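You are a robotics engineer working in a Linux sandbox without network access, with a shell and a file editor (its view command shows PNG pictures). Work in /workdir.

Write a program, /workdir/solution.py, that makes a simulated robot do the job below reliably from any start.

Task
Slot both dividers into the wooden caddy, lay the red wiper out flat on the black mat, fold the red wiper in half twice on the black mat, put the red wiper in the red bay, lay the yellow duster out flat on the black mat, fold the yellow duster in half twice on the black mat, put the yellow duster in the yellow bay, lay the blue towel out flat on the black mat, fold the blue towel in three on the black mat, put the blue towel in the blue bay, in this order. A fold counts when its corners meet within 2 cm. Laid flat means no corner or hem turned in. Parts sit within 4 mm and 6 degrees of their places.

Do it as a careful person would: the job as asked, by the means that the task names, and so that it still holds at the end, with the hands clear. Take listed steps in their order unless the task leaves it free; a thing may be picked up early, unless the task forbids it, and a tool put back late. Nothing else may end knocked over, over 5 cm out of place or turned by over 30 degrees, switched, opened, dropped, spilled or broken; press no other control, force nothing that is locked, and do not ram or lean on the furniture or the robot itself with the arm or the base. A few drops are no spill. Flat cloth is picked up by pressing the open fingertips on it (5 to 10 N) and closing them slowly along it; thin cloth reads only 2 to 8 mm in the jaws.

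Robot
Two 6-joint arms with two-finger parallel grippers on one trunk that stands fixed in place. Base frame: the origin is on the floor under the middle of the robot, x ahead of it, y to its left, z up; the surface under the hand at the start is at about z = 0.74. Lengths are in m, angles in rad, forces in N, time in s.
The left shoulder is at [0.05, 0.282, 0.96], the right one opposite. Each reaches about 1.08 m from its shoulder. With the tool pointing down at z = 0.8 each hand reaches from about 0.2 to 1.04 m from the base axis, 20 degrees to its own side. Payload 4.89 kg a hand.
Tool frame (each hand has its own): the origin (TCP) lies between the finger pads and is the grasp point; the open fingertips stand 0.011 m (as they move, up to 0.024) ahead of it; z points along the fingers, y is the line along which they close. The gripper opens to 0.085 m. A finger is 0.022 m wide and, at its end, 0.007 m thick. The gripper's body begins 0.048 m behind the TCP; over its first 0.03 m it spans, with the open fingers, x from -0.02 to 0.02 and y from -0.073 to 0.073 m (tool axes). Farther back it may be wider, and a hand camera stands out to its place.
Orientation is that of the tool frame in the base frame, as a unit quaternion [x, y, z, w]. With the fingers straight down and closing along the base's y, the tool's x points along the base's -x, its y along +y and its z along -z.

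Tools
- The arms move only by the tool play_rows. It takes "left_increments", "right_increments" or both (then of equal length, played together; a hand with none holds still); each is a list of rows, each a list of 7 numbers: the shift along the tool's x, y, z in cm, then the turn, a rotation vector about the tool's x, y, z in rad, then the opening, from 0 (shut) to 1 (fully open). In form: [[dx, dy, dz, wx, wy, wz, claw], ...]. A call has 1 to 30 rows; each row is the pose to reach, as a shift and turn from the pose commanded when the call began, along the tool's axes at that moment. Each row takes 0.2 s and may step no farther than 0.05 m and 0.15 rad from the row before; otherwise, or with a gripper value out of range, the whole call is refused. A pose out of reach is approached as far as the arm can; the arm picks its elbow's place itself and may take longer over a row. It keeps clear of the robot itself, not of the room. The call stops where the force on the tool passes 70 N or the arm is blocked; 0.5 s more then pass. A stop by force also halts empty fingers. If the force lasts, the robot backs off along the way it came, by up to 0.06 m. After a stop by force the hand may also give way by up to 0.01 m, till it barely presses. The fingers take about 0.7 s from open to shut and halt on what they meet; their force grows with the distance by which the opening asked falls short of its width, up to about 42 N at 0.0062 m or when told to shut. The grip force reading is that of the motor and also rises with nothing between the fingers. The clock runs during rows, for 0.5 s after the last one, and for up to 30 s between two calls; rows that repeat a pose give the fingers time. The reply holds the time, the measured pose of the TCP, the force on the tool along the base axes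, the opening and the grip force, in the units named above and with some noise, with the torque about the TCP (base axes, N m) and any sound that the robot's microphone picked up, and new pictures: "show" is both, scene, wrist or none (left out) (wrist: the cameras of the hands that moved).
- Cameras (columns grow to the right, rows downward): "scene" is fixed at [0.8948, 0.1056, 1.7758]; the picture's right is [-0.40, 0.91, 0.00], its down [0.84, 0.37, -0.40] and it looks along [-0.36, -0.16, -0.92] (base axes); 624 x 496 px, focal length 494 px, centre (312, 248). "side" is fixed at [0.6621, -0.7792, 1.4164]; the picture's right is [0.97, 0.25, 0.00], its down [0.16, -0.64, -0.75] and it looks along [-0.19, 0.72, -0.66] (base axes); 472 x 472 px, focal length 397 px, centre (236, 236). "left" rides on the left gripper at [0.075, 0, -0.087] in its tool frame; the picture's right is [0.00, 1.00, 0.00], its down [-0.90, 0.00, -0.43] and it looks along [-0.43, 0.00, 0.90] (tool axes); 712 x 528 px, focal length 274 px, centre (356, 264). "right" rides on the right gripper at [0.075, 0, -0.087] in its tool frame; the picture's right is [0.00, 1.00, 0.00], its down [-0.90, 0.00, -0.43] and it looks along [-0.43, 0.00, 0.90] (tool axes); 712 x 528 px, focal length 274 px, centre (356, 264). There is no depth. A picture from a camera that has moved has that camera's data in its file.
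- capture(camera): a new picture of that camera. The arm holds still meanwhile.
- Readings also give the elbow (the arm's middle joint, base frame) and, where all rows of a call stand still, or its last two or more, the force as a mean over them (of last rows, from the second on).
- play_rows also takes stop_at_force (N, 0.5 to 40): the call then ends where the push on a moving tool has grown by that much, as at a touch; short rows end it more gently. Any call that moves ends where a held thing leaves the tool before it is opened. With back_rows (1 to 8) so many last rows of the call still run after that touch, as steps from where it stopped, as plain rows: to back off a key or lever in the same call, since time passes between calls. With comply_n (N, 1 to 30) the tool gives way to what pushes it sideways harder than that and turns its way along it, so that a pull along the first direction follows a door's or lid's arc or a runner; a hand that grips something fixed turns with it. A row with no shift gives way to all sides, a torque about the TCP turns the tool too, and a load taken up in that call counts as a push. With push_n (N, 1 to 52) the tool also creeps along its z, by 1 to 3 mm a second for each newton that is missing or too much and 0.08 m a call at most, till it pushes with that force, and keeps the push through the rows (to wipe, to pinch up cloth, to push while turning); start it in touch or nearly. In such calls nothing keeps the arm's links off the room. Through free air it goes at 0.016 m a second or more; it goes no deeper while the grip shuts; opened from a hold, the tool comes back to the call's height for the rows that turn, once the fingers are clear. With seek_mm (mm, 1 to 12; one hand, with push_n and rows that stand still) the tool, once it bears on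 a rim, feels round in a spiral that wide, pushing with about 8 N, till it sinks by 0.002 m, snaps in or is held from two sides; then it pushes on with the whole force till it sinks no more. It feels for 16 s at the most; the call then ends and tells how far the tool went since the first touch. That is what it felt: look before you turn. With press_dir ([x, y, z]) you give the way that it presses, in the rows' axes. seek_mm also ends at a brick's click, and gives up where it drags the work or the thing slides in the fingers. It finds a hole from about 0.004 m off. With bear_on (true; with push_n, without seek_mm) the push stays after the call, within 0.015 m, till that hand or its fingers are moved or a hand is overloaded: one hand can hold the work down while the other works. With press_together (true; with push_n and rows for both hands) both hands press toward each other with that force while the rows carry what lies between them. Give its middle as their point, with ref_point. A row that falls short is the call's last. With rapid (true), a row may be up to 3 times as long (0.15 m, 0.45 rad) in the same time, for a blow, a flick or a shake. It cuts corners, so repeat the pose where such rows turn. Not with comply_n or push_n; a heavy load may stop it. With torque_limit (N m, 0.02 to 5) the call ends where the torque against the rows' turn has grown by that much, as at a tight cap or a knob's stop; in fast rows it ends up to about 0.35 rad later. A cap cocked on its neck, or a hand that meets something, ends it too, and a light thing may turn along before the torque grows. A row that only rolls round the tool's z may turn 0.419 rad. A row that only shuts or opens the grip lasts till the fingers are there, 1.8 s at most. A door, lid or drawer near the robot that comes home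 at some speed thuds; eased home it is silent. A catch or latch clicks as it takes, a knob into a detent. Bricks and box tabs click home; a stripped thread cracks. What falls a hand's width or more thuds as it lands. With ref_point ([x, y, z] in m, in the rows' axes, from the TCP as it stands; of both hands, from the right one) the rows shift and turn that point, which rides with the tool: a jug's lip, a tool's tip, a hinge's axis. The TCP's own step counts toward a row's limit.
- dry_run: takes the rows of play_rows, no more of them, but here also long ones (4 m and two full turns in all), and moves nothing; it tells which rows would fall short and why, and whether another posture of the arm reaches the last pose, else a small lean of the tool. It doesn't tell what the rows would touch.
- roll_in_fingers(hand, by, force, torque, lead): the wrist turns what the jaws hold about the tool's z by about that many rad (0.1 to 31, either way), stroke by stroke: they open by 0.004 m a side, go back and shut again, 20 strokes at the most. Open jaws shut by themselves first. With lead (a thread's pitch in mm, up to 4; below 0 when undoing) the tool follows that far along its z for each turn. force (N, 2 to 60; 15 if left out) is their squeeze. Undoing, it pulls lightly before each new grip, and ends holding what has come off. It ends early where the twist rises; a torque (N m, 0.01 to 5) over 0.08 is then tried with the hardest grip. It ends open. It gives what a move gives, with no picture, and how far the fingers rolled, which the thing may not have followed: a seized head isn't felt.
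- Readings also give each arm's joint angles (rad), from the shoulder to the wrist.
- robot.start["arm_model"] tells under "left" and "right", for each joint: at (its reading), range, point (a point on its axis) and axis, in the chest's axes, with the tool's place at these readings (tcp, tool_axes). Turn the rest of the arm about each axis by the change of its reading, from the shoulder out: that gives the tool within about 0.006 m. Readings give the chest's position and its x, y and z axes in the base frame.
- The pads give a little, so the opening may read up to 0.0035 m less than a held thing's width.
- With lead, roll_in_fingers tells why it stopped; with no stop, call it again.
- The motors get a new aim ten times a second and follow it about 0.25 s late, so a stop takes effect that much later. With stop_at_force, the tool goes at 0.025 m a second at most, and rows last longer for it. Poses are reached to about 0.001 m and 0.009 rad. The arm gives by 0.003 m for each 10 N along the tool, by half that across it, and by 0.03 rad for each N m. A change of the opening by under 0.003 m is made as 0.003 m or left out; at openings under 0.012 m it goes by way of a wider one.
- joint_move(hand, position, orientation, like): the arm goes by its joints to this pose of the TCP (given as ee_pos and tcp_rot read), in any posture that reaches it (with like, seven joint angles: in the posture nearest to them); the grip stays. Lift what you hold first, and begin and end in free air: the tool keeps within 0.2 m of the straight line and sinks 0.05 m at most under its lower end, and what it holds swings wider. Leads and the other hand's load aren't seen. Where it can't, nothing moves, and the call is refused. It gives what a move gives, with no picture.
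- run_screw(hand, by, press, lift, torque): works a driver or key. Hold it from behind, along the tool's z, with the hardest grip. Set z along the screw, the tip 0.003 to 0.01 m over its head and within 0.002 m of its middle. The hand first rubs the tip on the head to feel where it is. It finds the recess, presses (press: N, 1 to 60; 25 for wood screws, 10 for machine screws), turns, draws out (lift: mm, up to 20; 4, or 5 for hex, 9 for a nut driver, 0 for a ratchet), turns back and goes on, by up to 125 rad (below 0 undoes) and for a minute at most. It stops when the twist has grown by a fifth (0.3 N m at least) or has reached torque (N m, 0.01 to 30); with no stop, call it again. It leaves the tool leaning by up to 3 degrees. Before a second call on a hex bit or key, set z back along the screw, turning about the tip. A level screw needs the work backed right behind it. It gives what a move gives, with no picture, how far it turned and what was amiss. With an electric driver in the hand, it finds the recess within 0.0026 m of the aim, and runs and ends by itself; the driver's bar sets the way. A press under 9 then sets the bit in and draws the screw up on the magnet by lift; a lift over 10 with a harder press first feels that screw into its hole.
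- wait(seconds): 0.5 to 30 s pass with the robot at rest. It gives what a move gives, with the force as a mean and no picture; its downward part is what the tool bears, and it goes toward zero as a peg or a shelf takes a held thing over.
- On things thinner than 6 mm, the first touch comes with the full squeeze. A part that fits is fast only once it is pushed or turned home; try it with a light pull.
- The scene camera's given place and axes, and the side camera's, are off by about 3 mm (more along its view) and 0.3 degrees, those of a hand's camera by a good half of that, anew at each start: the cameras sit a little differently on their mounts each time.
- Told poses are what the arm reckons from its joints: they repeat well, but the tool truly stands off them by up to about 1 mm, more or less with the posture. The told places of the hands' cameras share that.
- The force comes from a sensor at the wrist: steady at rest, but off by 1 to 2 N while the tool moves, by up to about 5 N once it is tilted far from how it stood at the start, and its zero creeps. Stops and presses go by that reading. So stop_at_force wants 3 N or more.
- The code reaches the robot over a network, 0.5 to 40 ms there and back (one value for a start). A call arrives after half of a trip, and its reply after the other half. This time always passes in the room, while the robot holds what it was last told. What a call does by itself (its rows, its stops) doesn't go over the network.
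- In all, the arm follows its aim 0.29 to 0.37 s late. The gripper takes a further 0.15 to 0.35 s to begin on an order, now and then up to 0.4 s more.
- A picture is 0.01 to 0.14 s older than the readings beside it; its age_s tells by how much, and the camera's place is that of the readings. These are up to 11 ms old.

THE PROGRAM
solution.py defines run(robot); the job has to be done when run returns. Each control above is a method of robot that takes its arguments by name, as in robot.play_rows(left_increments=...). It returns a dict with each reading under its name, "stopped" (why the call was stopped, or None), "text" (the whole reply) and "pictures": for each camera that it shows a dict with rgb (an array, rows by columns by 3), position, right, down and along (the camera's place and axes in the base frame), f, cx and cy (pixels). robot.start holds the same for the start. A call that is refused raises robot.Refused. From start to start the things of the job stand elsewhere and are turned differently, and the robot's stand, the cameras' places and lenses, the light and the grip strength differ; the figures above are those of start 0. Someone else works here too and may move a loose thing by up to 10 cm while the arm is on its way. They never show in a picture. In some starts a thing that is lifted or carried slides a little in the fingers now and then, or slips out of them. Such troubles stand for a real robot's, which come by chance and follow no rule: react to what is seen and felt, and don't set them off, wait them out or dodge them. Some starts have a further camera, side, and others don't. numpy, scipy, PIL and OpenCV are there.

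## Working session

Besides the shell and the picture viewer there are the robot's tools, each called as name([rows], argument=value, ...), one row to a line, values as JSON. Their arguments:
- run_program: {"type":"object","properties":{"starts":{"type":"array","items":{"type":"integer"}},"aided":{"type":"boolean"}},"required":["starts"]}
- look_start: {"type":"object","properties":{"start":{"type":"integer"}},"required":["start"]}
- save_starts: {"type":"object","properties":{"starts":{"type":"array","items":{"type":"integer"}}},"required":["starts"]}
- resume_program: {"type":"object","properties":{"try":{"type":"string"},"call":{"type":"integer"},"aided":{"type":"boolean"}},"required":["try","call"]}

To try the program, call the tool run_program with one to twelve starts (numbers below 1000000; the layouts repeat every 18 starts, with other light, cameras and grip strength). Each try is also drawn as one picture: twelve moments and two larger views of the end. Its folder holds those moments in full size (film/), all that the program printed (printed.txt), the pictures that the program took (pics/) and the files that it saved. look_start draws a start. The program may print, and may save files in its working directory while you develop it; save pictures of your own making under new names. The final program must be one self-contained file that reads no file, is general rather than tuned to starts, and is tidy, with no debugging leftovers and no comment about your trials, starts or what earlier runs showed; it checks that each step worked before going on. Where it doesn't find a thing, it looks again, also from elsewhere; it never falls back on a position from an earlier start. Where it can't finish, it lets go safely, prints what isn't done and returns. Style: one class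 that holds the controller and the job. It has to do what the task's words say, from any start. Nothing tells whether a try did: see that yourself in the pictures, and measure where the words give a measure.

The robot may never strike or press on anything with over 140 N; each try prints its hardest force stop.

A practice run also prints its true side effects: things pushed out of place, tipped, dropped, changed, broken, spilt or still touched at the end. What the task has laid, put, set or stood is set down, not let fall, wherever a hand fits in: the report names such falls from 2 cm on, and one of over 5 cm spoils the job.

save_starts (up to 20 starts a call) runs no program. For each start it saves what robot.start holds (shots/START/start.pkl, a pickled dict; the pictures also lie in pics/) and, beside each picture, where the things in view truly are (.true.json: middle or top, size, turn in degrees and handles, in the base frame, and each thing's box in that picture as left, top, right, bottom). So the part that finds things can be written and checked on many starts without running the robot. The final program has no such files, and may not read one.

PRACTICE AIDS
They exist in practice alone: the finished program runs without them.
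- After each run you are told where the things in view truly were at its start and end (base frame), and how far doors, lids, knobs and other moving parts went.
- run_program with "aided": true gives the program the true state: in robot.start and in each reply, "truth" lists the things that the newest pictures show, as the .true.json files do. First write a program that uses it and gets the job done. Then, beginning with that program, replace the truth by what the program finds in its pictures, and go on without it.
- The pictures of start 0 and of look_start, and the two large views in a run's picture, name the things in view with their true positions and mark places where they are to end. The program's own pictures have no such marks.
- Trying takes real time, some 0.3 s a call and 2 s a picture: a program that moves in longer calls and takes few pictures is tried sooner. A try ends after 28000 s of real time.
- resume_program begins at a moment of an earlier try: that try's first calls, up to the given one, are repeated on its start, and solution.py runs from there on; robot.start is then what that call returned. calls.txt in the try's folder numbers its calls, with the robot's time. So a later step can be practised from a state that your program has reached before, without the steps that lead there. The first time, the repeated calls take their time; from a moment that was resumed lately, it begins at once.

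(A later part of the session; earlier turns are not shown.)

```bash
cd /workdir && cat src/p2.py src/p3.py
```

```text
    # ------------------------------------------------------------------ finding the mat, the caddy and the dividers
    # Where a thing lies is given as (x, y, yaw).

    def placed(self, pose, local):
        return pose[:2] + np.asarray(local)[..., :2] @ self.spin(pose[2]).as_matrix()[:2, :2].T

    def local(self, pose, points):
        return (np.asarray(points)[..., :2] - pose[:2]) @ self.spin(pose[2]).as_matrix()[:2, :2]

    @staticmethod
    def box_corners(box):
        return np.array(box[:2]) + np.array([[-1, -1], [1, -1], [1, 1], [-1, 1]]) * box[2:] / 2

    def match_boxes(self, parts, centre, half, cell):
        """The pose at which boxes cover most of their masks, and how much they cover."""
        best = None, -1
        for yaw in np.radians(np.arange(-30, 31, 3)):
            score = 0
            for box, mask in parts:
                cells = self.placed(np.array([0, 0, yaw]), self.box_corners(box))[:, ::-1] / cell + 64
                stencil = cv2.fillConvexPoly(np.zeros((129, 129), np.float32), np.int32(cells * 16), 1, shift=4)
                score += cv2.filter2D(np.float32(mask), -1, stencil / stencil.sum(), borderType=cv2.BORDER_CONSTANT)
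            if score.max() > best[1]:
                best = np.r_[centre[:2] - half + cell * np.argwhere(score > score.max() - 0.005).mean(0), yaw], score.max()
        return best

    def fit_boxes(self, pic, pose, boxes, z, reaches):
        """Refine a pose so that the sides of its boxes lie on the edges in a picture."""
        starts = np.vstack([self.box_corners(box) for box in boxes])
        sides = np.vstack([np.roll(self.box_corners(box), -1, 0) for box in boxes]) - starts
        marks = (starts[:, None] + sides[:, None] * np.linspace(0.08, 0.92, 96)[:, None]).reshape(-1, 2)
        pose, scale, nadir = np.array(pose), 0.0, pic["position"][:2]
        for reach in reaches:
            points = nadir + (1 + scale) * (self.placed(pose, marks) - nadir)
            normals = np.repeat([self.toward(self.heading(side) + pose[2] + np.pi / 2) for side in sides], 96, 0)
            offsets = np.arange(-reach, reach, 0.0001)
            grid = points[:, None] + normals[:, None] * offsets[:, None]
            colours = self.sample(pic, np.dstack([grid, np.full(grid.shape[:2], z)])).reshape(-1, 8, len(offsets), 3)
            slopes = ndimage.gaussian_filter1d(colours.mean(1), 6, axis=1, order=1, mode="nearest")
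            misses = offsets[np.linalg.norm(slopes, axis=2).argmax(1)]
            points, normals = points.reshape(-1, 8, 2).mean(1), normals[::8]
            terms = np.c_[normals, np.sum(self.left_of((points - pose[:2]).T).T * normals, 1),
                          np.sum((points - nadir) * normals, 1)]
            change = np.zeros(4)
            for spread in np.geomspace(reach, 0.0005, 6):
                weights = 1 / (1 + ((misses - terms @ change) / spread) ** 2)
                change = np.linalg.lstsq(terms * weights[:, None], misses * weights, rcond=None)[0]
            pose, scale = pose + change[:3], scale + change[3]
        return pose

    def mat_in(self, pic):
        centre = self.at(pic["position"], TABLE + MAT_THICKNESS)
        _, saturation, value = self.balanced(self.top_view(pic, centre, 0.6, 0.004))
        light = np.percentile(value[(saturation < 0.25) & (value > 0)], 80)
        dark = (saturation < 0.25) & (value < 0.66 * light) & (value > 0)
        box = (0, 0, MAT_SIZE, MAT_SIZE)
        pose, score = self.match_boxes([(box, 4.0 * dark), ((0, 0, 0.37, 0.37), -3.77 * dark)], centre, 0.6, 0.004)
        self.score = score  #D
        return self.fit_boxes(pic, pose, [box], centre[2], (0.012, 0.005)) if score > 0.75 else None

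    def caddy_in(self, pic):
        centre = self.at(pic["position"], FLOOR)
        view = self.top_view(pic, centre, 0.6, 0.004)
        pose, score = self.match_boxes([(box, self.colour_mask(view, colour, 0.33) / 3) for colour, box in PATCHES.items()],
                                       centre, 0.6, 0.004)
        self.score = score  #D
        return self.fit_boxes(pic, pose, PATCHES.values(), FLOOR, (0.009, 0.004, 0.003)) if score > 0.65 else None

    def look_from(self, hand, point, z, yaw=0.0):
        self.move({hand: [self.at(self.pos[hand], max(self.pos[hand][2], TABLE + 0.12)),
                          *[(self.at(point, z), self.down(yaw), JAW)] * 3]}, **BRISK)
        return self.picture(hand)

    def search(self, hand, finder, around, name):
        """Look for a thing from over a place and from round about it, and once more from right over the thing."""
        for shift in ((0, 0), (0.12, 0), (0, 0.12 * SIDE[hand]), (0, -0.12 * SIDE[hand]), (-0.08, 0)):
            pose = finder(self.look_from(hand, around[:2] + np.array(shift), TABLE + 0.33))
            if pose is not None and self.distance(pose, self.pos[hand]) > 0.04:
                pose = finder(self.look_from(hand, pose, TABLE + 0.33))
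            if pose is not None:
                return pose
        raise RuntimeError(f"the {name} is not in sight")

    def find_mat(self):
        self.move({"right": [(np.array([0.45, -0.4, TABLE + 0.3]), self.down(), JAW)]}, **BRISK)
        self.mat = self.at(self.search("left", self.mat_in, np.array([0.45, 0.05]), "black mat"), TABLE + MAT_THICKNESS)

    def find_caddy(self):
        self.move({"left": [self.aside("left")]}, **BRISK)
        self.caddy = self.search("right", self.caddy_in, self.aside("right")[0] if self.caddy is None else self.caddy, "caddy")

    def gauge_caddy(self):
        """Measure where the caddy is from opposite views, in which the errors of the camera's mount cancel."""
        told, seen = [], []
        for along, way in ((-0.09, 1), (0.09, 1), (0.09, -1), (-0.09, -1)):
            pic = self.look_from("right", self.placed(self.caddy, (along, 0)), TABLE + 0.23, self.caddy[2] + way * np.pi / 2)
            pose = self.caddy_in(pic)
            if pose is None or self.distance(pose, self.caddy) > 0.012:
                raise RuntimeError("the caddy has moved")
            self.note('CADDY', pose)  #D
            told.append(pic["position"][:2])
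            seen.append(self.local(pose, told[-1]))
        yaw = self.heading([-1, 1, 1, -1] @ np.array(told)) - self.heading([-1, 1, 1, -1] @ np.array(seen))
        self.caddy = np.r_[self.placed(np.r_[np.mean(told, 0), yaw], -np.mean(seen, 0)), yaw]

    def divider_in(self, pic):
        """The pose and length of the longest brown thing outside the caddy, or None."""
        centre = self.at(pic["position"], DIVIDER_TOP)
        hue, saturation, value = self.balanced(self.top_view(pic, centre, 0.36))
        light = np.percentile(value[(saturation < 0.25) & (value > 0)], 80)
        mask = cv2.medianBlur(np.uint8((np.abs(hue - 23) < 14) & (saturation > 0.15) & (value < 0.95 * light)), 5)
        shell = self.placed(self.caddy, self.box_corners(np.add(CADDY, (0, 0, 0.012, 0.012)))) - centre[:2]
        shell = np.vstack([shell * (pic["position"][2] - DIVIDER_TOP) / (pic["position"][2] - z) for z in (TABLE, RIM)])
        cv2.fillConvexPoly(mask, cv2.convexHull(np.int32((shell[:, ::-1] + 0.36) * 1000)), 0)
        self.mask = mask  #D
        found = []
        for outline in self.outlines(mask, centre, 0.36, least=0.0007):
            points = outline[::2]
            ends = points[list(divmod(np.linalg.norm(points[:, None] - points, axis=2).argmax(), len(points)))]
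            length = self.distance(*ends)
            first, last = (outline[np.linalg.norm(outline - end, axis=1) < 0.012].mean(0) for end in ends)
            pose = np.r_[(first + last) / 2, self.heading(last - first), length]
            if 0.14 < length < 0.4 and np.ptp(self.local(pose, outline)[:, 1]) < 0.09 and self.distance(pose, self.caddy) < 0.45:
                found.append(pose)
        return max(found, key=lambda pose: pose[3], default=None)

    def gauge_divider(self, length):
        """Where the divider of this length stands, as the mean of two opposite views that agree."""
        pose = self.search("right", self.divider_in, self.placed(self.caddy, (0.28, 0)), "divider")
        yaw, before = self.easy_yaw("right", pose) + self.wrap(pose[2] + np.pi / 2 - self.easy_yaw("right", pose), np.pi), None
        for _ in range(5):
            view = self.within_twist("right", pose, self.unwound("right", pose, yaw))
            pic = self.look_from("right", pose[:2] + 0.075 * self.toward(view), DIVIDER_TOP + 0.13, view)
            pose = self.divider_in(pic)
            if pose is None:
                break
            self.note('DIV', pose)  #D
            if abs(pose[3] - length) < 0.04 * length + 0.004:
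                pose = self.fit_boxes(pic, pose[:3], [(0, 0, length, 0.006)], DIVIDER_TOP, (0.003, 0.003, 0.0025))
                self.note('DIV', pose)  #D
                if before is not None and self.distance(pose, before) < 0.008:
                    return np.r_[(pose[:2] + before[:2]) / 2, pose[2]]
                before, yaw = pose, yaw + np.pi
        raise RuntimeError("the divider is not to be found standing")

    # ------------------------------------------------------------------ slotting a divider in

    def settle(self, pos, rot):
        """Bring the right hand to a pose as closely as its readings allow."""
        self.move({"right": [(pos, rot)] * 2})
        for _ in range(2):
            now, turned = self.measured("right")
            if self.distance(now, pos) < 0.0005 and (rot * turned.inv()).magnitude() < 0.003:
                break
            self.move({"right": [(self.pos["right"] + pos - now, rot * turned.inv() * self.rot["right"])] * 2})

    def along_line(self, point, heading):
        """The right hand's easiest turn in which its fingers close across a line."""
        easy = self.easy_yaw("right", point)
        return self.down(easy + self.wrap(heading - easy, np.pi))

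    def take_divider(self, length):
        """Lift a divider out of the rest. Return how far its middle lies from the fingers, along the tool's x."""
        pose = self.gauge_divider(length)
        middle, rot = self.at(pose, DIVIDER_TOP - 0.003), self.along_line(pose, pose[2])
        grip = middle + rot.apply([0.028 * (length > 0.3), 0, 0])   # two posts stand beside the long one's middle
        self.go("right", grip + UP * 0.08, rot, 0.026, **BRISK)
        self.settle(grip + UP * 0.035, rot)
        if self.go("right", self.at(self.pos["right"], grip[2]), stop_at_force=4):
            raise RuntimeError("the fingers met the divider")
        self.move({"right": [(None, None, 0.0)] * 2})
        aside = rot.inv().apply(middle - self.measured("right")[0])[0]
        self.go("right", self.pos["right"] + UP * 0.058, step=0.015)
        if not 0.002 < self.opening("right") < 0.008:
            raise RuntimeError("the divider is not in the hand")
        return aside

    def lower_into_slot(self, box, aside):
        """Feel the held divider down past the rim and the posts; an end that lands on them is moved over."""
        length, middle = max(box[2:]), self.placed(self.caddy, box[:2])
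        rot = self.along_line(middle, self.caddy[2] + np.pi / 2 * (box[3] > box[2]))
        along, across, hold = rot.apply([1, 0, 0]), rot.apply([0, 1, 0]), DIVIDER_HEIGHT - 0.003
        self.go("right", self.at(middle, self.pos["right"][2]) - along * aside, rot)
        misses = np.zeros(2, int)
        for _ in range(16):
            ends = 0.001 * ((misses + 1) // 2) * (-1) ** misses
            self.settle(self.at(middle, RIM + hold + 0.005) - along * aside + across * ends.mean(),
                        rot * self.spin((ends[0] - ends[1]) / length))
            force, torque = self.force("right")[2], np.array(self.state["right_torque"])
            for level in (RIM, POSTS):
                met = self.move({"right": [self.at(self.pos["right"], level + hold - 0.0035)] * 2}, step=0.003, stop_at_force=5)
                tipping = (self.state["right_torque"] - torque) @ across / (length / 2)
                tipping *= abs(tipping) > 0.75
                self.note('RES', 'RP'[level < RIM] + '!' * met + f"{self.force('right')[2] - force:.1f}/{tipping:.1f}")  #D
                if met or tipping or self.force("right")[2] - force > 3:
                    break
            else:
                self.go("right", self.at(self.pos["right"], FLOOR + hold - 0.003), step=0.004, stop_at_force=10)
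                if self.measured("right")[0][2] < FLOOR + hold + 0.005:
                    return
            if level == RIM:
                aside += 0.0012 * np.sign(tipping)
            else:
                misses += [tipping >= 0, tipping <= 0]
            self.go("right", self.at(self.pos["right"], RIM + hold + 0.005))
        raise RuntimeError("the divider does not go in")

    def slot_divider(self, name):
        self.lower_into_slot(SLOTS[name], self.take_divider(max(SLOTS[name][2:])))
        self.move({"right": [(None, None, 0.026), self.pos["right"] + UP * 0.06]})

    # ------------------------------------------------------------------ handling cloth
    # A grip is a dict: the point to pinch, the direction "out" along which the fingers close (toward the
    # loose flap beside the ridge), and the yaw and pitch of the hand.

    def surface(self, point):
        on_mat = np.abs(np.asarray(point[:2]) - self.mat[:2]).max() < MAT_SIZE / 2 + 0.02
        return self.mat[2] - (0 if on_mat else MAT_THICKNESS)

    @staticmethod
    def hem_grip(corner, side, inset=0.028):
        """The grip near a corner whose ridge runs beside the given one of its two hems."""
        along, across = corner["sides"][side], corner["sides"][1 - side]
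        return dict(point=corner["point"] + along * HEM_INSET + across * inset, out=-across)

    def stances(self, hand, grip, goal, turn, leans=(0.0,)):
        """The (cost, yaw, pitch) with which a hand can take a grip and bring it to goal, turning by turn."""
        if "yaw" in grip:
            options = [(self.unwound(hand, grip["point"], grip["yaw"]), grip["pitch"])]
        else:
            options = itertools.product(self.heading(grip["out"]) + np.pi * np.arange(-2.5, 3), leans)
        found = []
        for yaw, pitch in options:
            strain = max(abs(yaw - self.easy_yaw(hand, grip["point"])), abs(yaw + turn - self.easy_yaw(hand, goal)))
            if strain < 2.7 and self.reaches(hand, *self.tips(grip["point"], TABLE + 0.07, yaw, pitch)):
                found.append((0.2 * strain + 3 * abs(pitch) + 0.3 * (pitch > 0), yaw, pitch))
        return sorted(found)

    def plan_pair(self, grips):
        """Give two grips the stances with which the hands get side by side untouched. Return the cost or None."""
        line = grips["left"]["point"] - grips["right"]["point"]
        turn, span = self.wrap(np.pi / 2 - self.heading(line)), np.linalg.norm(line)
        middle = grips["right"]["point"] + line / 2
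        choices = [self.stances(hand, grips[hand], self.mat + [0, SIDE[hand] * span / 2, 0], turn, (0, -0.3, 0.3))
                   for hand in HANDS]
        for choice in sorted(itertools.product(*choices), key=lambda pair: pair[0][0] + pair[1][0]):
            room = min(self.clearance({
                hand: self.tips(middle + SIDE[hand] * span / 2 * self.toward(self.heading(line) + turn * f),
                                TABLE, yaw + turn * f, pitch)
                for hand, (_, yaw, pitch) in zip(HANDS, choice)}) for f in (0, 0.3, 0.6, 1))
            if room > 0.022:
                for hand, (_, yaw, pitch) in zip(HANDS, choice):
                    grips[hand] = dict(grips[hand], yaw=yaw, pitch=pitch)
                return choice[0][0] + choice[1][0] + 0.2 * abs(turn)
        return None

    @staticmethod
    def middle(grips):
        return np.mean([grip["point"] for grip in grips.values()], axis=0)

    def hold_at(self, hand, grip, height, gap=None):
        yaw = self.within_twist(hand, grip["point"], grip["yaw"])
        return self.tips(grip["point"], self.mat[2] + height, yaw, grip["pitch"], gap)

    def approach(self, grips, gap, layers=1):
        """Bring the open fingertips down to just over the cloth."""
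        self.move({hand: [self.hold_at(hand, grip, self.surface(grip["point"]) - self.mat[2] - self.retreat(gap) + height, gap)
                          for height in (0.07, 0.015, 0.002 + 0.0012 * layers)] for hand, grip in grips.items()})

    def pinch(self, grips, gap=PINCH, layers=1):
        """Press the open fingertips on the cloth, close them along it and lift a little. True if all hold."""
        self.approach(grips, gap, layers)
        self.play({hand: [(self.pos[hand] + self.at(grip.get("give", (0, 0)), 0) * shut, self.rot[hand], gap * (1 - shut))
                          for shut in (0, 0, 0, 0, 1, 1)] for hand, grip in grips.items()}, push_n=6)
        self.move({hand: [self.pos[hand] + UP * 0.02] for hand in grips}, may_slip=True)
        self.tag += ' o' + '/'.join(f'{self.opening(h) * 1000:.1f}' for h in grips)  #D
        return all(self.holds(hand) for hand in grips)

    def release(self, grips, gap=0.05):
        """Open the fingers while they press on the cloth; the outer one draws the pinched ridge flat again."""
        self.play({hand: [(self.pos[hand], self.rot[hand], 0)] * 4 for hand in grips}, may_slip=True, push_n=5)
        self.play({hand: [(self.pos[hand] + self.at(grip["out"] * wide / 2, -self.retreat(wide)), self.rot[hand], wide)
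                          for wide in np.linspace(0, gap, 7)[1:]] for hand, grip in grips.items()})
        self.rise(grips)

    def put_back(self, grips):
        """Undo a pinch where it was made."""
        self.move({hand: [self.pos[hand] - UP * 0.016] for hand in grips}, may_slip=True)
        self.release({hand: dict(grip, out=grip["out"] * ("give" in grip)) for hand, grip in grips.items()})

    def carry(self, grips, path, **options):
        """Move the hands as one through (middle, turn, height over the mat). Return the grips as they then are."""
        grips = {hand: dict(grip, point=(self.pos[hand] + self.rot[hand].apply(UP * FINGERTIP))[:2])
                 for hand, grip in grips.items()}
        routes, moved = {hand: [] for hand in grips}, {}
        for (middle, turn, height), (hand, grip) in itertools.product(path, grips.items()):
            spin = self.spin(turn).as_matrix()[:2, :2]
            moved[hand] = dict(grip, point=middle + spin @ (grip["point"] - self.middle(grips)),
                               yaw=grip["yaw"] + turn, out=spin @ grip["out"])
            routes[hand].append(self.hold_at(hand, moved[hand], height))
        self.move(routes, **options)
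        return moved

    def lift(self, grips, goal, height, abreast=np.pi / 2):
        """Lift with both hands, swinging them round each other until the left lies toward the heading abreast."""
        start, turn = self.middle(grips), self.wrap(abreast - self.heading(grips["left"]["point"] - grips["right"]["point"]))
        return self.carry(grips, [(start + (goal - start) * f, turn * f, height * f ** 0.6) for f in (1 / 3, 2 / 3, 1)])

    def tauten(self, most):
        """Draw the hands apart until the cloth between them pulls, then ease off. True if it did pull."""
        pulled = self.move({hand: [self.pos[hand] + [0, SIDE[hand] * most / 2, 0]] for hand in HANDS},
                           step=0.003, stop_at_force=3)
        pull = (self.force("right") - self.force("left"))[1] / 2
        self.tag += f' d{(self.pos["left"][1] - self.pos["right"][1]) * 1000:.0f} F{pull:.0f}' + '' * pulled + '?' * (not pulled)  #D
        ease = 0.002 + 0.0005 * np.clip(pull, 0, 12)
        self.move({hand: [self.pos[hand] - [0, SIDE[hand] * ease, 0]] for hand in HANDS})
        return pulled
```

```bash
cd /workdir && cat src/p4.py src/p5.py src/p6.py
```

```text
    # ------------------------------------------------------------------ a cloth that hangs from one hand
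    # Places on it are reckoned from the holding hand, in axes that turn with that hand.

    @staticmethod
    def peg(holder, z=1.29):
        """Where a hand holds up a cloth for the other one."""
        return np.array([0.6, SIDE[holder] * 0.03, z])

    def level(self, hand):
        """Fingers nearly level and pointing at the hanging cloth, the camera under them."""
        return self.down(-SIDE[hand] * 1.05, -1.35)

    def side_view(self, colour, holder):
        """The hanging cloth as the other hand sees it, on the upright plane (across, up) through the holding hand."""
        pic, (top, rot) = self.picture(OTHER[holder]), self.measured(holder)
        across = self.at(self.left_of(self.unit((top - pic["position"])[:2])), 0)
        ticks = np.linspace(-0.21, 0.21, 421)
        view = self.sample(pic, top + ticks[:, None, None] * across + (ticks[None, :, None] - 0.21) * UP)
        mask = self.colour_mask(view, colour, 0.2)
        found = [outline for outline in self.outlines(mask, np.array([0, -0.21]), 0.21, least=0.001)
                 if np.abs(outline[outline[:, 1] > -0.16, 0]).min(initial=1) < 0.04]
        self.hung(view, pic, colour, top, across, found)  #D
        if not found:
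            raise RuntimeError("the cloth slipped out of the hand")
        inside = cv2.fillPoly(np.zeros((421, 421), np.uint8), [np.int32((found[0] + [0.21, 0.42])[:, ::-1] * 1000 + 0.5)], 1)
        back = self.spin(-self.yaw(rot))
        return dict(outline=found[0], outside=ndimage.distance_transform_edt(inside == 0) / 1000,
                    eye=back.apply(pic["position"] - top), across=back.apply(across),
                    name=self.imname,  #D
                    )

    def scan(self, colour, holder):
        """Turn the hanging cloth in front of the other hand's camera and return the views."""
        hand, top, views = OTHER[holder], self.peg(holder), []
        rot = self.level(hand)
        yaw = -SIDE[holder] * np.pi / 2
        self.move({holder: [(top, self.down(yaw))] * 2,
                   hand: [(self.at(top - rot.apply(UP * 0.195), 0.985), rot, JAW)]}, beat=SWING, **BRISK)
        top[2] = min(top[2], 0.945 - self.side_view(colour, holder)["outline"][:, 1].min())
        for index in range(1, 7):
            self.move({holder: [(top, self.down(yaw + SIDE[holder] * index * np.pi / 6))] * 2})
            views.append(self.side_view(colour, holder))
        self.views = views  #D
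        return views

    @staticmethod
    def misfit(views, points):
        """How far points lie outside of the cloth's outlines, at the worst."""
        worst = 0
        for view in views:
            rays = points - view["eye"]
            seen = view["eye"] - rays * (view["eye"][:2] @ view["eye"][:2] / (rays[:, :2] @ view["eye"][:2]))[:, None]
            cells = [1000 * (seen @ view["across"] + 0.21), 1000 * (seen[:, 2] + 0.42)]
            worst = np.maximum(worst, ndimage.map_coordinates(view["outside"], cells, order=1, mode="nearest"))
        return worst

    def locate(self, views, view, point):
        """The place in space of a point on the outline of one view."""
        seen = point[0] * view["across"] + point[1] * UP
        places = seen + np.linspace(-0.1, 0.1, 101)[:, None] * self.unit(seen - view["eye"])
        misfit = self.misfit(views, places)
        return places[misfit < misfit.min() + 0.001].mean(0)

    def lowest_tip(self, views):
        """The lowest point of the hanging cloth, with the level direction in which its tip is broadest."""
        tips = [view["outline"][view["outline"][:, 1].argmin()] for view in views]
        widths = [np.ptp(view["outline"][np.linalg.norm(view["outline"] - tip, axis=1) < 0.03, 0])
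                  for view, tip in zip(views, tips)]
        point = np.median([self.locate(views, view, tip) for view, tip in zip(views, tips)], axis=0)
        broadest = self.heading(sum(width * self.toward(2 * self.heading(view["across"])) for view, width in zip(views, widths))) / 2
        return dict(point=point, headings=(broadest, broadest + np.pi), up=0.013, deep=0.02)

    def best_shoulder(self, views, missed):
        """The point on the hanging cloth's lower hem that stands out nearest to a side corner, or None."""
        found = []
        for view in views:
            for corner in self.corners(view["outline"]):
                outward = -self.unit(sum(corner["sides"]))
                point = self.locate(views, view, corner["point"])
                if abs(outward[0]) > 0.3 and outward[1] < 0.3 and 0.175 < np.linalg.norm(point) < 0.3:
                    out = view["across"] * np.sign(outward[0])
                    across = point + UP * 0.01 - out * 0.015 + np.linspace(-0.04, 0.04, 81)[:, None] * np.cross(UP, out)
                    bulk = np.sum(self.misfit(views, across) < 0.002) / 1000
                    cost = (max(np.linalg.norm(point), 0.215) + 0.5 * bulk + 0.0006 * max(corner["angle"], 80)
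                            + 4 * self.misfit(views, point[None])[0]
                            + sum(0.05 for place in missed if np.linalg.norm(place - point) < 0.025))
                    found.append(dict(point=point, headings=(self.heading(out),), up=0.01, deep=0.024, cost=cost,
                                      seen=(view["name"], corner["point"]),  #D
                                      ))
        return min(found, default=None, key=lambda one: one["cost"] - 0.01 * min(3, sum(
            np.linalg.norm(one["point"] - other["point"]) < 0.012 for other in found)))

    def nip(self, holder, target):
        """Take a point of the hanging cloth with the other hand and bring the hands side by side. True if both hold."""
        hand = OTHER[holder]
        rot = self.level(hand)
        ahead = self.at(self.toward(self.yaw(rot)), 0)
        top = self.peg(holder, min(self.peg(holder)[2], 0.96 - target["point"][2]))
        yaw = min((self.unwound(holder, top, self.yaw(rot) + np.pi - heading) for heading in target["headings"]),
                  key=lambda yaw: abs(yaw - self.easy_yaw(holder, top)))
        yaw = self.within_twist(holder, top, yaw)
        place = top + self.spin(yaw).apply(target["point"]) + UP * target["up"] + ahead * (target["deep"] - FINGERTIP)
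        self.move({holder: [(top, self.down(yaw))], hand: [(place - ahead * 0.13, rot, 0.046)]}, beat=SWING, **BRISK)
        self.move({hand: [place - ahead * 0.05]})
        self.aimed(hand, top + self.spin(yaw).apply(target["point"]), target)  #D
        self.move({hand: [place, place, (None, None, 0.0)]}, step=0.025)
        self.tag += f' n{self.opening(hand) * 1000:.1f}'  #D
        if not self.holds(hand):
            self.go(hand, place - ahead * 0.1, gap=0.04)
            return False
        line = top - place
        span = max(np.linalg.norm(line) - 0.03, 0.17)
        routes = {holder: [], hand: []}
        for f in (1 / 3, 2 / 3, 1):
            middle = (1 - f) * (place + line / 2) + f * np.array([0.6, 0, 1.1])
            half = self.unit((1 - f) * self.unit(line) + f * np.array([0, SIDE[holder], 0])) * span / 2
            turn = f * (SIDE[holder] * np.pi / 2 - self.yaw(rot))
            routes[holder].append((middle + half, self.down(self.within_twist(holder, middle + half, yaw + turn))))
            routes[hand].append((middle - half, self.down(self.yaw(rot) + turn, -1.35 * (1 - f ** 2))))
        self.move(routes)
        self.tauten(0.1)
        return all(self.holds(hand) for hand in HANDS)

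    # ------------------------------------------------------------------ laying a cloth out flat

    def runway(self, way, along):
        """A place on the line along which a cloth is dragged onto the mat, toward +x or -x, clear of the robot."""
        return np.array([max(self.mat[0] + way * along, 0.21), self.mat[1] + 0.008])

    def drag_down(self, grips, way):
        """Drag the cloth that hangs between both hands down onto the mat, and let go."""
        self.carry(grips, [(self.runway(way, -0.23), 0, height) for height in (0.29, 0.25)], beat=SWING)
        path = ((-0.14, 0.21), (0.08, 0.028), (0.11, 0.009), (0.11, 0.004))
        self.carry(grips, [(self.runway(way, along), 0, height) for along, height in path], step=0.035)
        self.release(grips)

    def spread_out(self, grips, way):
        grips = self.lift(grips, self.runway(way, -0.23), 0.28)
        self.tauten(max(0.28 - self.distance(*self.pos.values()), 0.02))
        self.drag_down(grips, way)

    def best_pair(self, outline, corners):
        """The best way to take a cloth by two neighbouring corners, as (cost, grips, way), or None."""
        found = []
        for first, second in itertools.permutations([corner for corner in corners if corner["doubt"] < 2.5], 2):
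            line = second["point"] - first["point"]
            span, run = np.linalg.norm(line), (second["index"] - first["index"]) % len(outline) / 1000
            astray = np.arccos(np.clip([first["sides"][0] @ line / span, -second["sides"][1] @ line / span], -1, 1))
            in_line = span > 0.22 and astray.max() < 0.3
            if not 0.18 < span < 0.295 or astray.max() > 0.9 or not (in_line or 0.225 < run < 0.33):
                continue
            for way in (1, -1):
                grips = {hand: dict(grip, give=-grip["out"] * PINCH / 2)
                         for hand, grip in zip(HANDS[::-way], (self.hem_grip(first, 1), self.hem_grip(second, 0)))}
                if way * line[1] > -0.03 and all(self.can_pinch(grip) for grip in grips.values()):
                    cost = self.plan_pair(grips)
                    if cost is not None:
                        found.append((0.3 * cost + first["doubt"] + second["doubt"] + astray.sum(), grips, way))
        return min(found, key=lambda option: option[0], default=None)

    def can_pinch(self, grip):
        """Whether both fingers stand on the same level and clear of the caddy."""
        fingers = [grip["point"] + way * 0.026 * grip["out"] - self.mat[:2] for way in (1, -1)]
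        on_mat = [np.abs(finger).max() < MAT_SIZE / 2 + 0.005 for finger in fingers]
        return on_mat[0] == on_mat[1] and all(finger[1] > -0.16 or finger[0] > 0.3 for finger in fingers)

    def first_grip(self, outline, corners):
        """The left hand's grip on the most promising tip of a crumpled cloth."""
        middle, found = outline.mean(0), []
        for corner in corners:
            for side in (0, 1):
                grip = self.hem_grip(corner, side)
                if corner["doubt"] > 2.5 or corner["runs"][1 - side] < 0.045:
                    inward = self.unit(self.unit(sum(corner["sides"])) + self.unit(middle - corner["point"]))
                    grip = dict(point=corner["point"] + inward * 0.03, out=self.left_of(inward) if side else -inward)
                grip["body"] = self.heading(sum(corner["sides"]))
                turn = self.wrap(-np.pi / 2 - grip["body"])
                for cost, yaw, pitch in self.stances("left", grip, self.mat, turn, (0, -0.2, 0.2, -0.4, 0.4, -0.6))[:1]:
                    cost += min(corner["doubt"], 4) - 12 * self.distance(corner["point"], middle)
                    cost += 3 * (not self.can_pinch(grip)) - 5 * min(corner["runs"][1 - side], 0.08)
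                    cost += sum(2 for point in self.missed if self.distance(point, grip["point"]) < 0.02)
                    found.append((cost, dict(grip, yaw=yaw, pitch=pitch)))
        if not found:
            raise RuntimeError("no tip of the cloth is in reach")
        return min(found, key=lambda option: option[0])[1]

    def open_up(self, colour, outline, corners):
        """Lift a crumpled cloth, pass it on until it hangs by a corner, and spread it between that and a second one."""
        grip = self.first_grip(outline, corners)
        self.mark('S', [grip])  #D
        if not self.pinch({"left": grip}, 0.038):
            self.missed.append(grip["point"])
            return self.put_back({"left": grip})
        self.missed = []
        self.go("left", self.pos["left"] + self.at(self.unit(self.mat[:2] - grip["point"]) * 0.08, 0.2))
        holder, missed, outs = "left", [], {"left": np.zeros(2)}
        for _ in range(6):
            views, hand = self.scan(colour, holder), OTHER[holder]
            lowest, shoulder = self.lowest_tip(views), self.best_shoulder(views, missed)
            by_corner = lowest["point"][2] < -0.29 and shoulder and len(missed) < 2
            target = shoulder if by_corner else lowest
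            if not self.nip(holder, target):
                missed.append(target["point"])
            if self.holds(hand):
                outs[hand] = np.array([-1.0, 0])
                if by_corner and self.holds(holder):
                    yaws = {hand: self.unwound(hand, self.pos[hand], self.yaw(self.rot[hand])) for hand in HANDS}
                    self.tag += f' y{np.degrees(self.wrap(yaws[holder] + SIDE[holder] * np.pi / 2)):.0f}'  #D
                    return self.drag_down({hand: dict(yaw=yaw - outs[hand].any() * self.wrap(yaw - np.pi / 2, np.pi),
                                                      pitch=0.0, out=outs[hand]) for hand, yaw in yaws.items()}, -1)
                self.move({holder: [(None, None, 0.06), self.pos[holder] + [0, SIDE[holder] * 0.06, 0.06]]})
                holder, missed = hand, []
        raise RuntimeError("no second corner of the cloth could be taken")

    def lies_flat(self, outline):
        quad = self.fit_quad(outline)
        sides = np.linalg.norm(quad - np.roll(quad, -1, 0), axis=1)
        lacking = [np.linalg.norm(outline - point, axis=1).min() for point in quad]
        ring = (quad * 1000).astype(np.float32)
        astray = max(abs(cv2.pointPolygonTest(ring, (1000 * x, 1000 * y), True)) for x, y in outline[::4]) / 1000
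        self.note('FLAT', sides, np.array(lacking), astray, self.area(outline))  #D
        return sides.min() > 0.235 and sides.max() < 0.3 and max(lacking) < 0.012 and astray < 0.01

    def lay_flat(self, colour, around, rounds=25):
        self.missed = []
        for _ in range(rounds):
            try:
                outline = self.look_at_cloth(colour, around)
                around = None
                if self.lies_flat(outline):
                    return outline
                corners = self.corners(outline)
                pair = self.best_pair(outline, corners) if self.area(outline) > 0.028 else None
                if pair:
                    _, grips, way = pair
                    self.mark('P', grips.values())  #D
                    if self.pinch(grips):
                        self.spread_out(grips, way)
                    else:
                        self.put_back(grips)
                else:
                    self.open_up(colour, outline, corners)
                around = outline.mean(0) if self.missed else None
            except RuntimeError as trouble:
                self.note('TROUBLE', trouble); self.tag += ' !'  #D
                self.set_down()
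        return None

    def set_down(self):
        """After trouble: lower any cloth still held onto the mat, open and get the hands clear."""
        holding = [hand for hand in HANDS if self.holds(hand)]
        self.rise()
        for hand in HANDS:
            if hand not in holding:
                self.move({hand: [self.aside(hand)]})
        if holding:
            shift = self.mat - np.mean([self.pos[hand] for hand in holding], axis=0)
            self.move({hand: [self.at(self.pos[hand] + shift, z) for z in (TABLE + 0.3, self.mat[2] + 0.045)]
                       + [(None, None, PINCH)] for hand in holding})
            self.rise(holding)

    # ------------------------------------------------------------------ folding and stowing
    # A fold is made by pinching up its crease with both hands and laying the hanging flaps down together.

    def facing(self, quad, heading):
        """A quad's corners, anticlockwise, such that its first side is the one that faces that heading."""
        outward = [self.unit(quad[i] + quad[(i + 1) % 4] - 2 * quad.mean(0)) @ self.toward(heading) for i in range(4)]
        return np.roll(quad, -int(np.argmax(outward)), 0)

    def crease_grips(self, quad, share, inset):
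        """Grips for both hands on the line that lies a share of the way in from a quad's first side."""
        ends = [quad[i] + share * (quad[3 - i] - quad[i]) for i in (0, 1)]
        out = -self.left_of(self.unit(ends[1] - ends[0]))
        right, left = sorted(ends, key=lambda end: end[1] + 0.2 * end[0])
        line = self.unit(left - right)
        pitch = float(np.clip((0.16 - self.distance(left, right) + 2 * inset) * 4.2, 0, 0.42))
        grips = {}
        for hand, end in zip(HANDS, (left, right)):
            point = end - SIDE[hand] * line * inset
            grips[hand] = dict(point=point, out=out, pitch=-pitch, yaw=self.unwound(hand, point, self.heading(-SIDE[hand] * line)))
        return grips

    def let_go(self, grips, gap=0.024):
        """Open toward the crease, so that it falls forward and the layers behind it stay put."""
        self.spy('down')  #D
        self.play({hand: [(self.pos[hand] + self.at(grip["out"] * wide / 2, 0), self.rot[hand], wide)
                          for wide in np.linspace(0, gap, 4)[1:]] for hand, grip in grips.items()})
        self.rise(grips)

    def stretch(self, first, second, amount):
        """Press on two points of the cloth and draw them apart."""
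        right, left = sorted((first, second), key=lambda point: point[1] + 0.2 * point[0])
        line = self.unit(left - right)
        grips = {hand: dict(point=point, pitch=0.0, yaw=self.unwound(hand, point, self.heading(-SIDE[hand] * line)))
                 for hand, point in zip(HANDS, (left, right))}
        self.approach(grips, 0.013)
        self.play({hand: [(self.pos[hand] + self.at(SIDE[hand] * line * amount * f / 2, 0), self.rot[hand], 0.013)
                          for f in (0, 0, 0, 0, 0, 0.25, 0.5, 0.75, 1, 1, 0.9)] for hand in HANDS}, push_n=4)
        self.rise()

    def square_up(self, colour, outline):
        """Smooth the cloth along its diagonals until they are of one length."""
        quad = self.fit_quad(outline)
        for _ in range(3):
            lengths = np.linalg.norm(quad[:2] - quad[2:], axis=1)
            if np.ptp(lengths) < 0.007:
                break
            ends = quad[lengths.argmin()::2]
            self.stretch(*(end + self.unit(quad.mean(0) - end) * 0.03 for end in ends), 0.6 * np.ptp(lengths) + 0.005)
            quad = self.fit_quad(self.look_at_cloth(colour))
        return quad

    def lay_over(self, grips, drop, layers, lay):
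        way = self.toward(lay)
        end = self.mat[:2] + way * (drop / 2 - 0.015)
        grips = self.lift(grips, end - way * 0.19, drop + 0.03, np.pi / 2 + self.wrap(lay, np.pi))
        self.spy('air', way)  #D
        path = ((0.19, drop - 0.005), (0.13, drop - 0.025), (0.08, 0.07), (0.03, 0.028), (0, 0.003 + 0.003 * layers))
        grips = self.carry(grips, [(end - way * back, 0, height) for back, height in path], step=0.025)
        self.last = {hand: dict(grip, out=way) for hand, grip in grips.items()}
        self.let_go(self.last)

    def fold_in_half(self, quad, layers, lay):
        """Fold a quad's first side onto the opposite one; the crease ends up facing the heading lay."""
        grips = self.crease_grips(quad, 0.5, 0.03 if layers == 1 else 0.02)
        if not self.pinch(grips, self.fgap, layers):
            self.put_back(grips)
            return False
        self.lay_over(grips, (self.distance(quad[0], quad[3]) + self.distance(quad[1], quad[2])) / 4, layers, lay)
        return True

    def fold_in_three(self, quad):
        """Pinch up the line a third of the way in from a quad's first side and lay it on the opposite side."""
        grips = self.crease_grips(quad, 1 / 3, 0.03)
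        if not self.pinch(grips):
            self.put_back(grips)
            return False
        start, end = self.middle(grips), quad[2:].mean(0)
        way, third = self.unit(end - start), self.distance(start, end) / 2
        self.spy('pinched', way)  #D
        path = [((start + end) / 2 - way * (third - 0.01) * np.cos(angle), 0, 0.008 + (third - 0.025) * np.sin(angle))
                for angle in np.linspace(0, np.pi, 9)[2:]]
        grips = self.carry(grips, path, step=0.02)
        self.let_go({hand: dict(grip, out=way) for hand, grip in grips.items()})
        return True

    def stow_packet(self, quad, colour):
        """Take a twice folded cloth by its crease, the quad's first side, and draw it over the rim into its bay."""
        length = self.distance(quad[0], quad[3])
        grips = self.regrip(quad)
        if not grips:
            return False
        rim = self.placed(self.caddy, np.add(PATCHES[colour][:2], (0.09, 0)))
        way = -self.toward(self.caddy[2])
        self.carry(grips, [(quad.mean(0), 0, length), (quad.mean(0), 0, length + 0.07)])
        grips = self.carry(grips, [(rim - way * 0.03, self.wrap(self.heading(way) - self.heading(grips["left"]["out"])), height)
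                                   for height in (length + 0.07, length + 0.015)], beat=SWING)
        self.spy('air', way)  #D
        path = ((0.03, length - 0.005), (0.1, 0.06), (0.13, 0.03), (0.14, 0.011))
        self.let_go(self.carry(grips, [(rim + way * past, 0, height) for past, height in path], step=0.025), 0.022)
        return True

    def stow_strip(self, quad, colour):
        """Take a cloth that is folded in three by one end, the quad's first side, and draw it along its bay."""
        length = self.distance(quad[0], quad[3])
        out = self.unit(quad[:2].mean(0) - quad.mean(0))
        grip = dict(point=quad[:2].mean(0) - out * 0.03, out=out)
        bay, way = self.placed(self.caddy, PATCHES[colour]), -self.toward(self.caddy[2])
        turn = self.wrap(self.heading(way) - self.heading(out))
        _, yaw, pitch = self.stances("right", grip, bay, turn)[0]
        grips = {"right": dict(grip, yaw=yaw, pitch=pitch)}
        self.move({"left": [self.aside("left")]}, **BRISK)
        if not self.pinch(grips, layers=3):
            self.put_back(grips)
            return False
        self.carry(grips, [(quad.mean(0), 0, height) for height in (length - 0.04, length + 0.07)])
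        grips = self.carry(grips, [(bay - way * 0.16, turn, height) for height in (length + 0.07, length)], beat=SWING)
        self.spy('air', way)  #D
        path = ((-0.08, length - 0.05), (0.11, 0.03), (0.125, 0.012), (0.125, 0.008))
        self.release(self.carry(grips, [(bay + way * along, 0, height) for along, height in path], step=0.03), 0.04)
        return True
```

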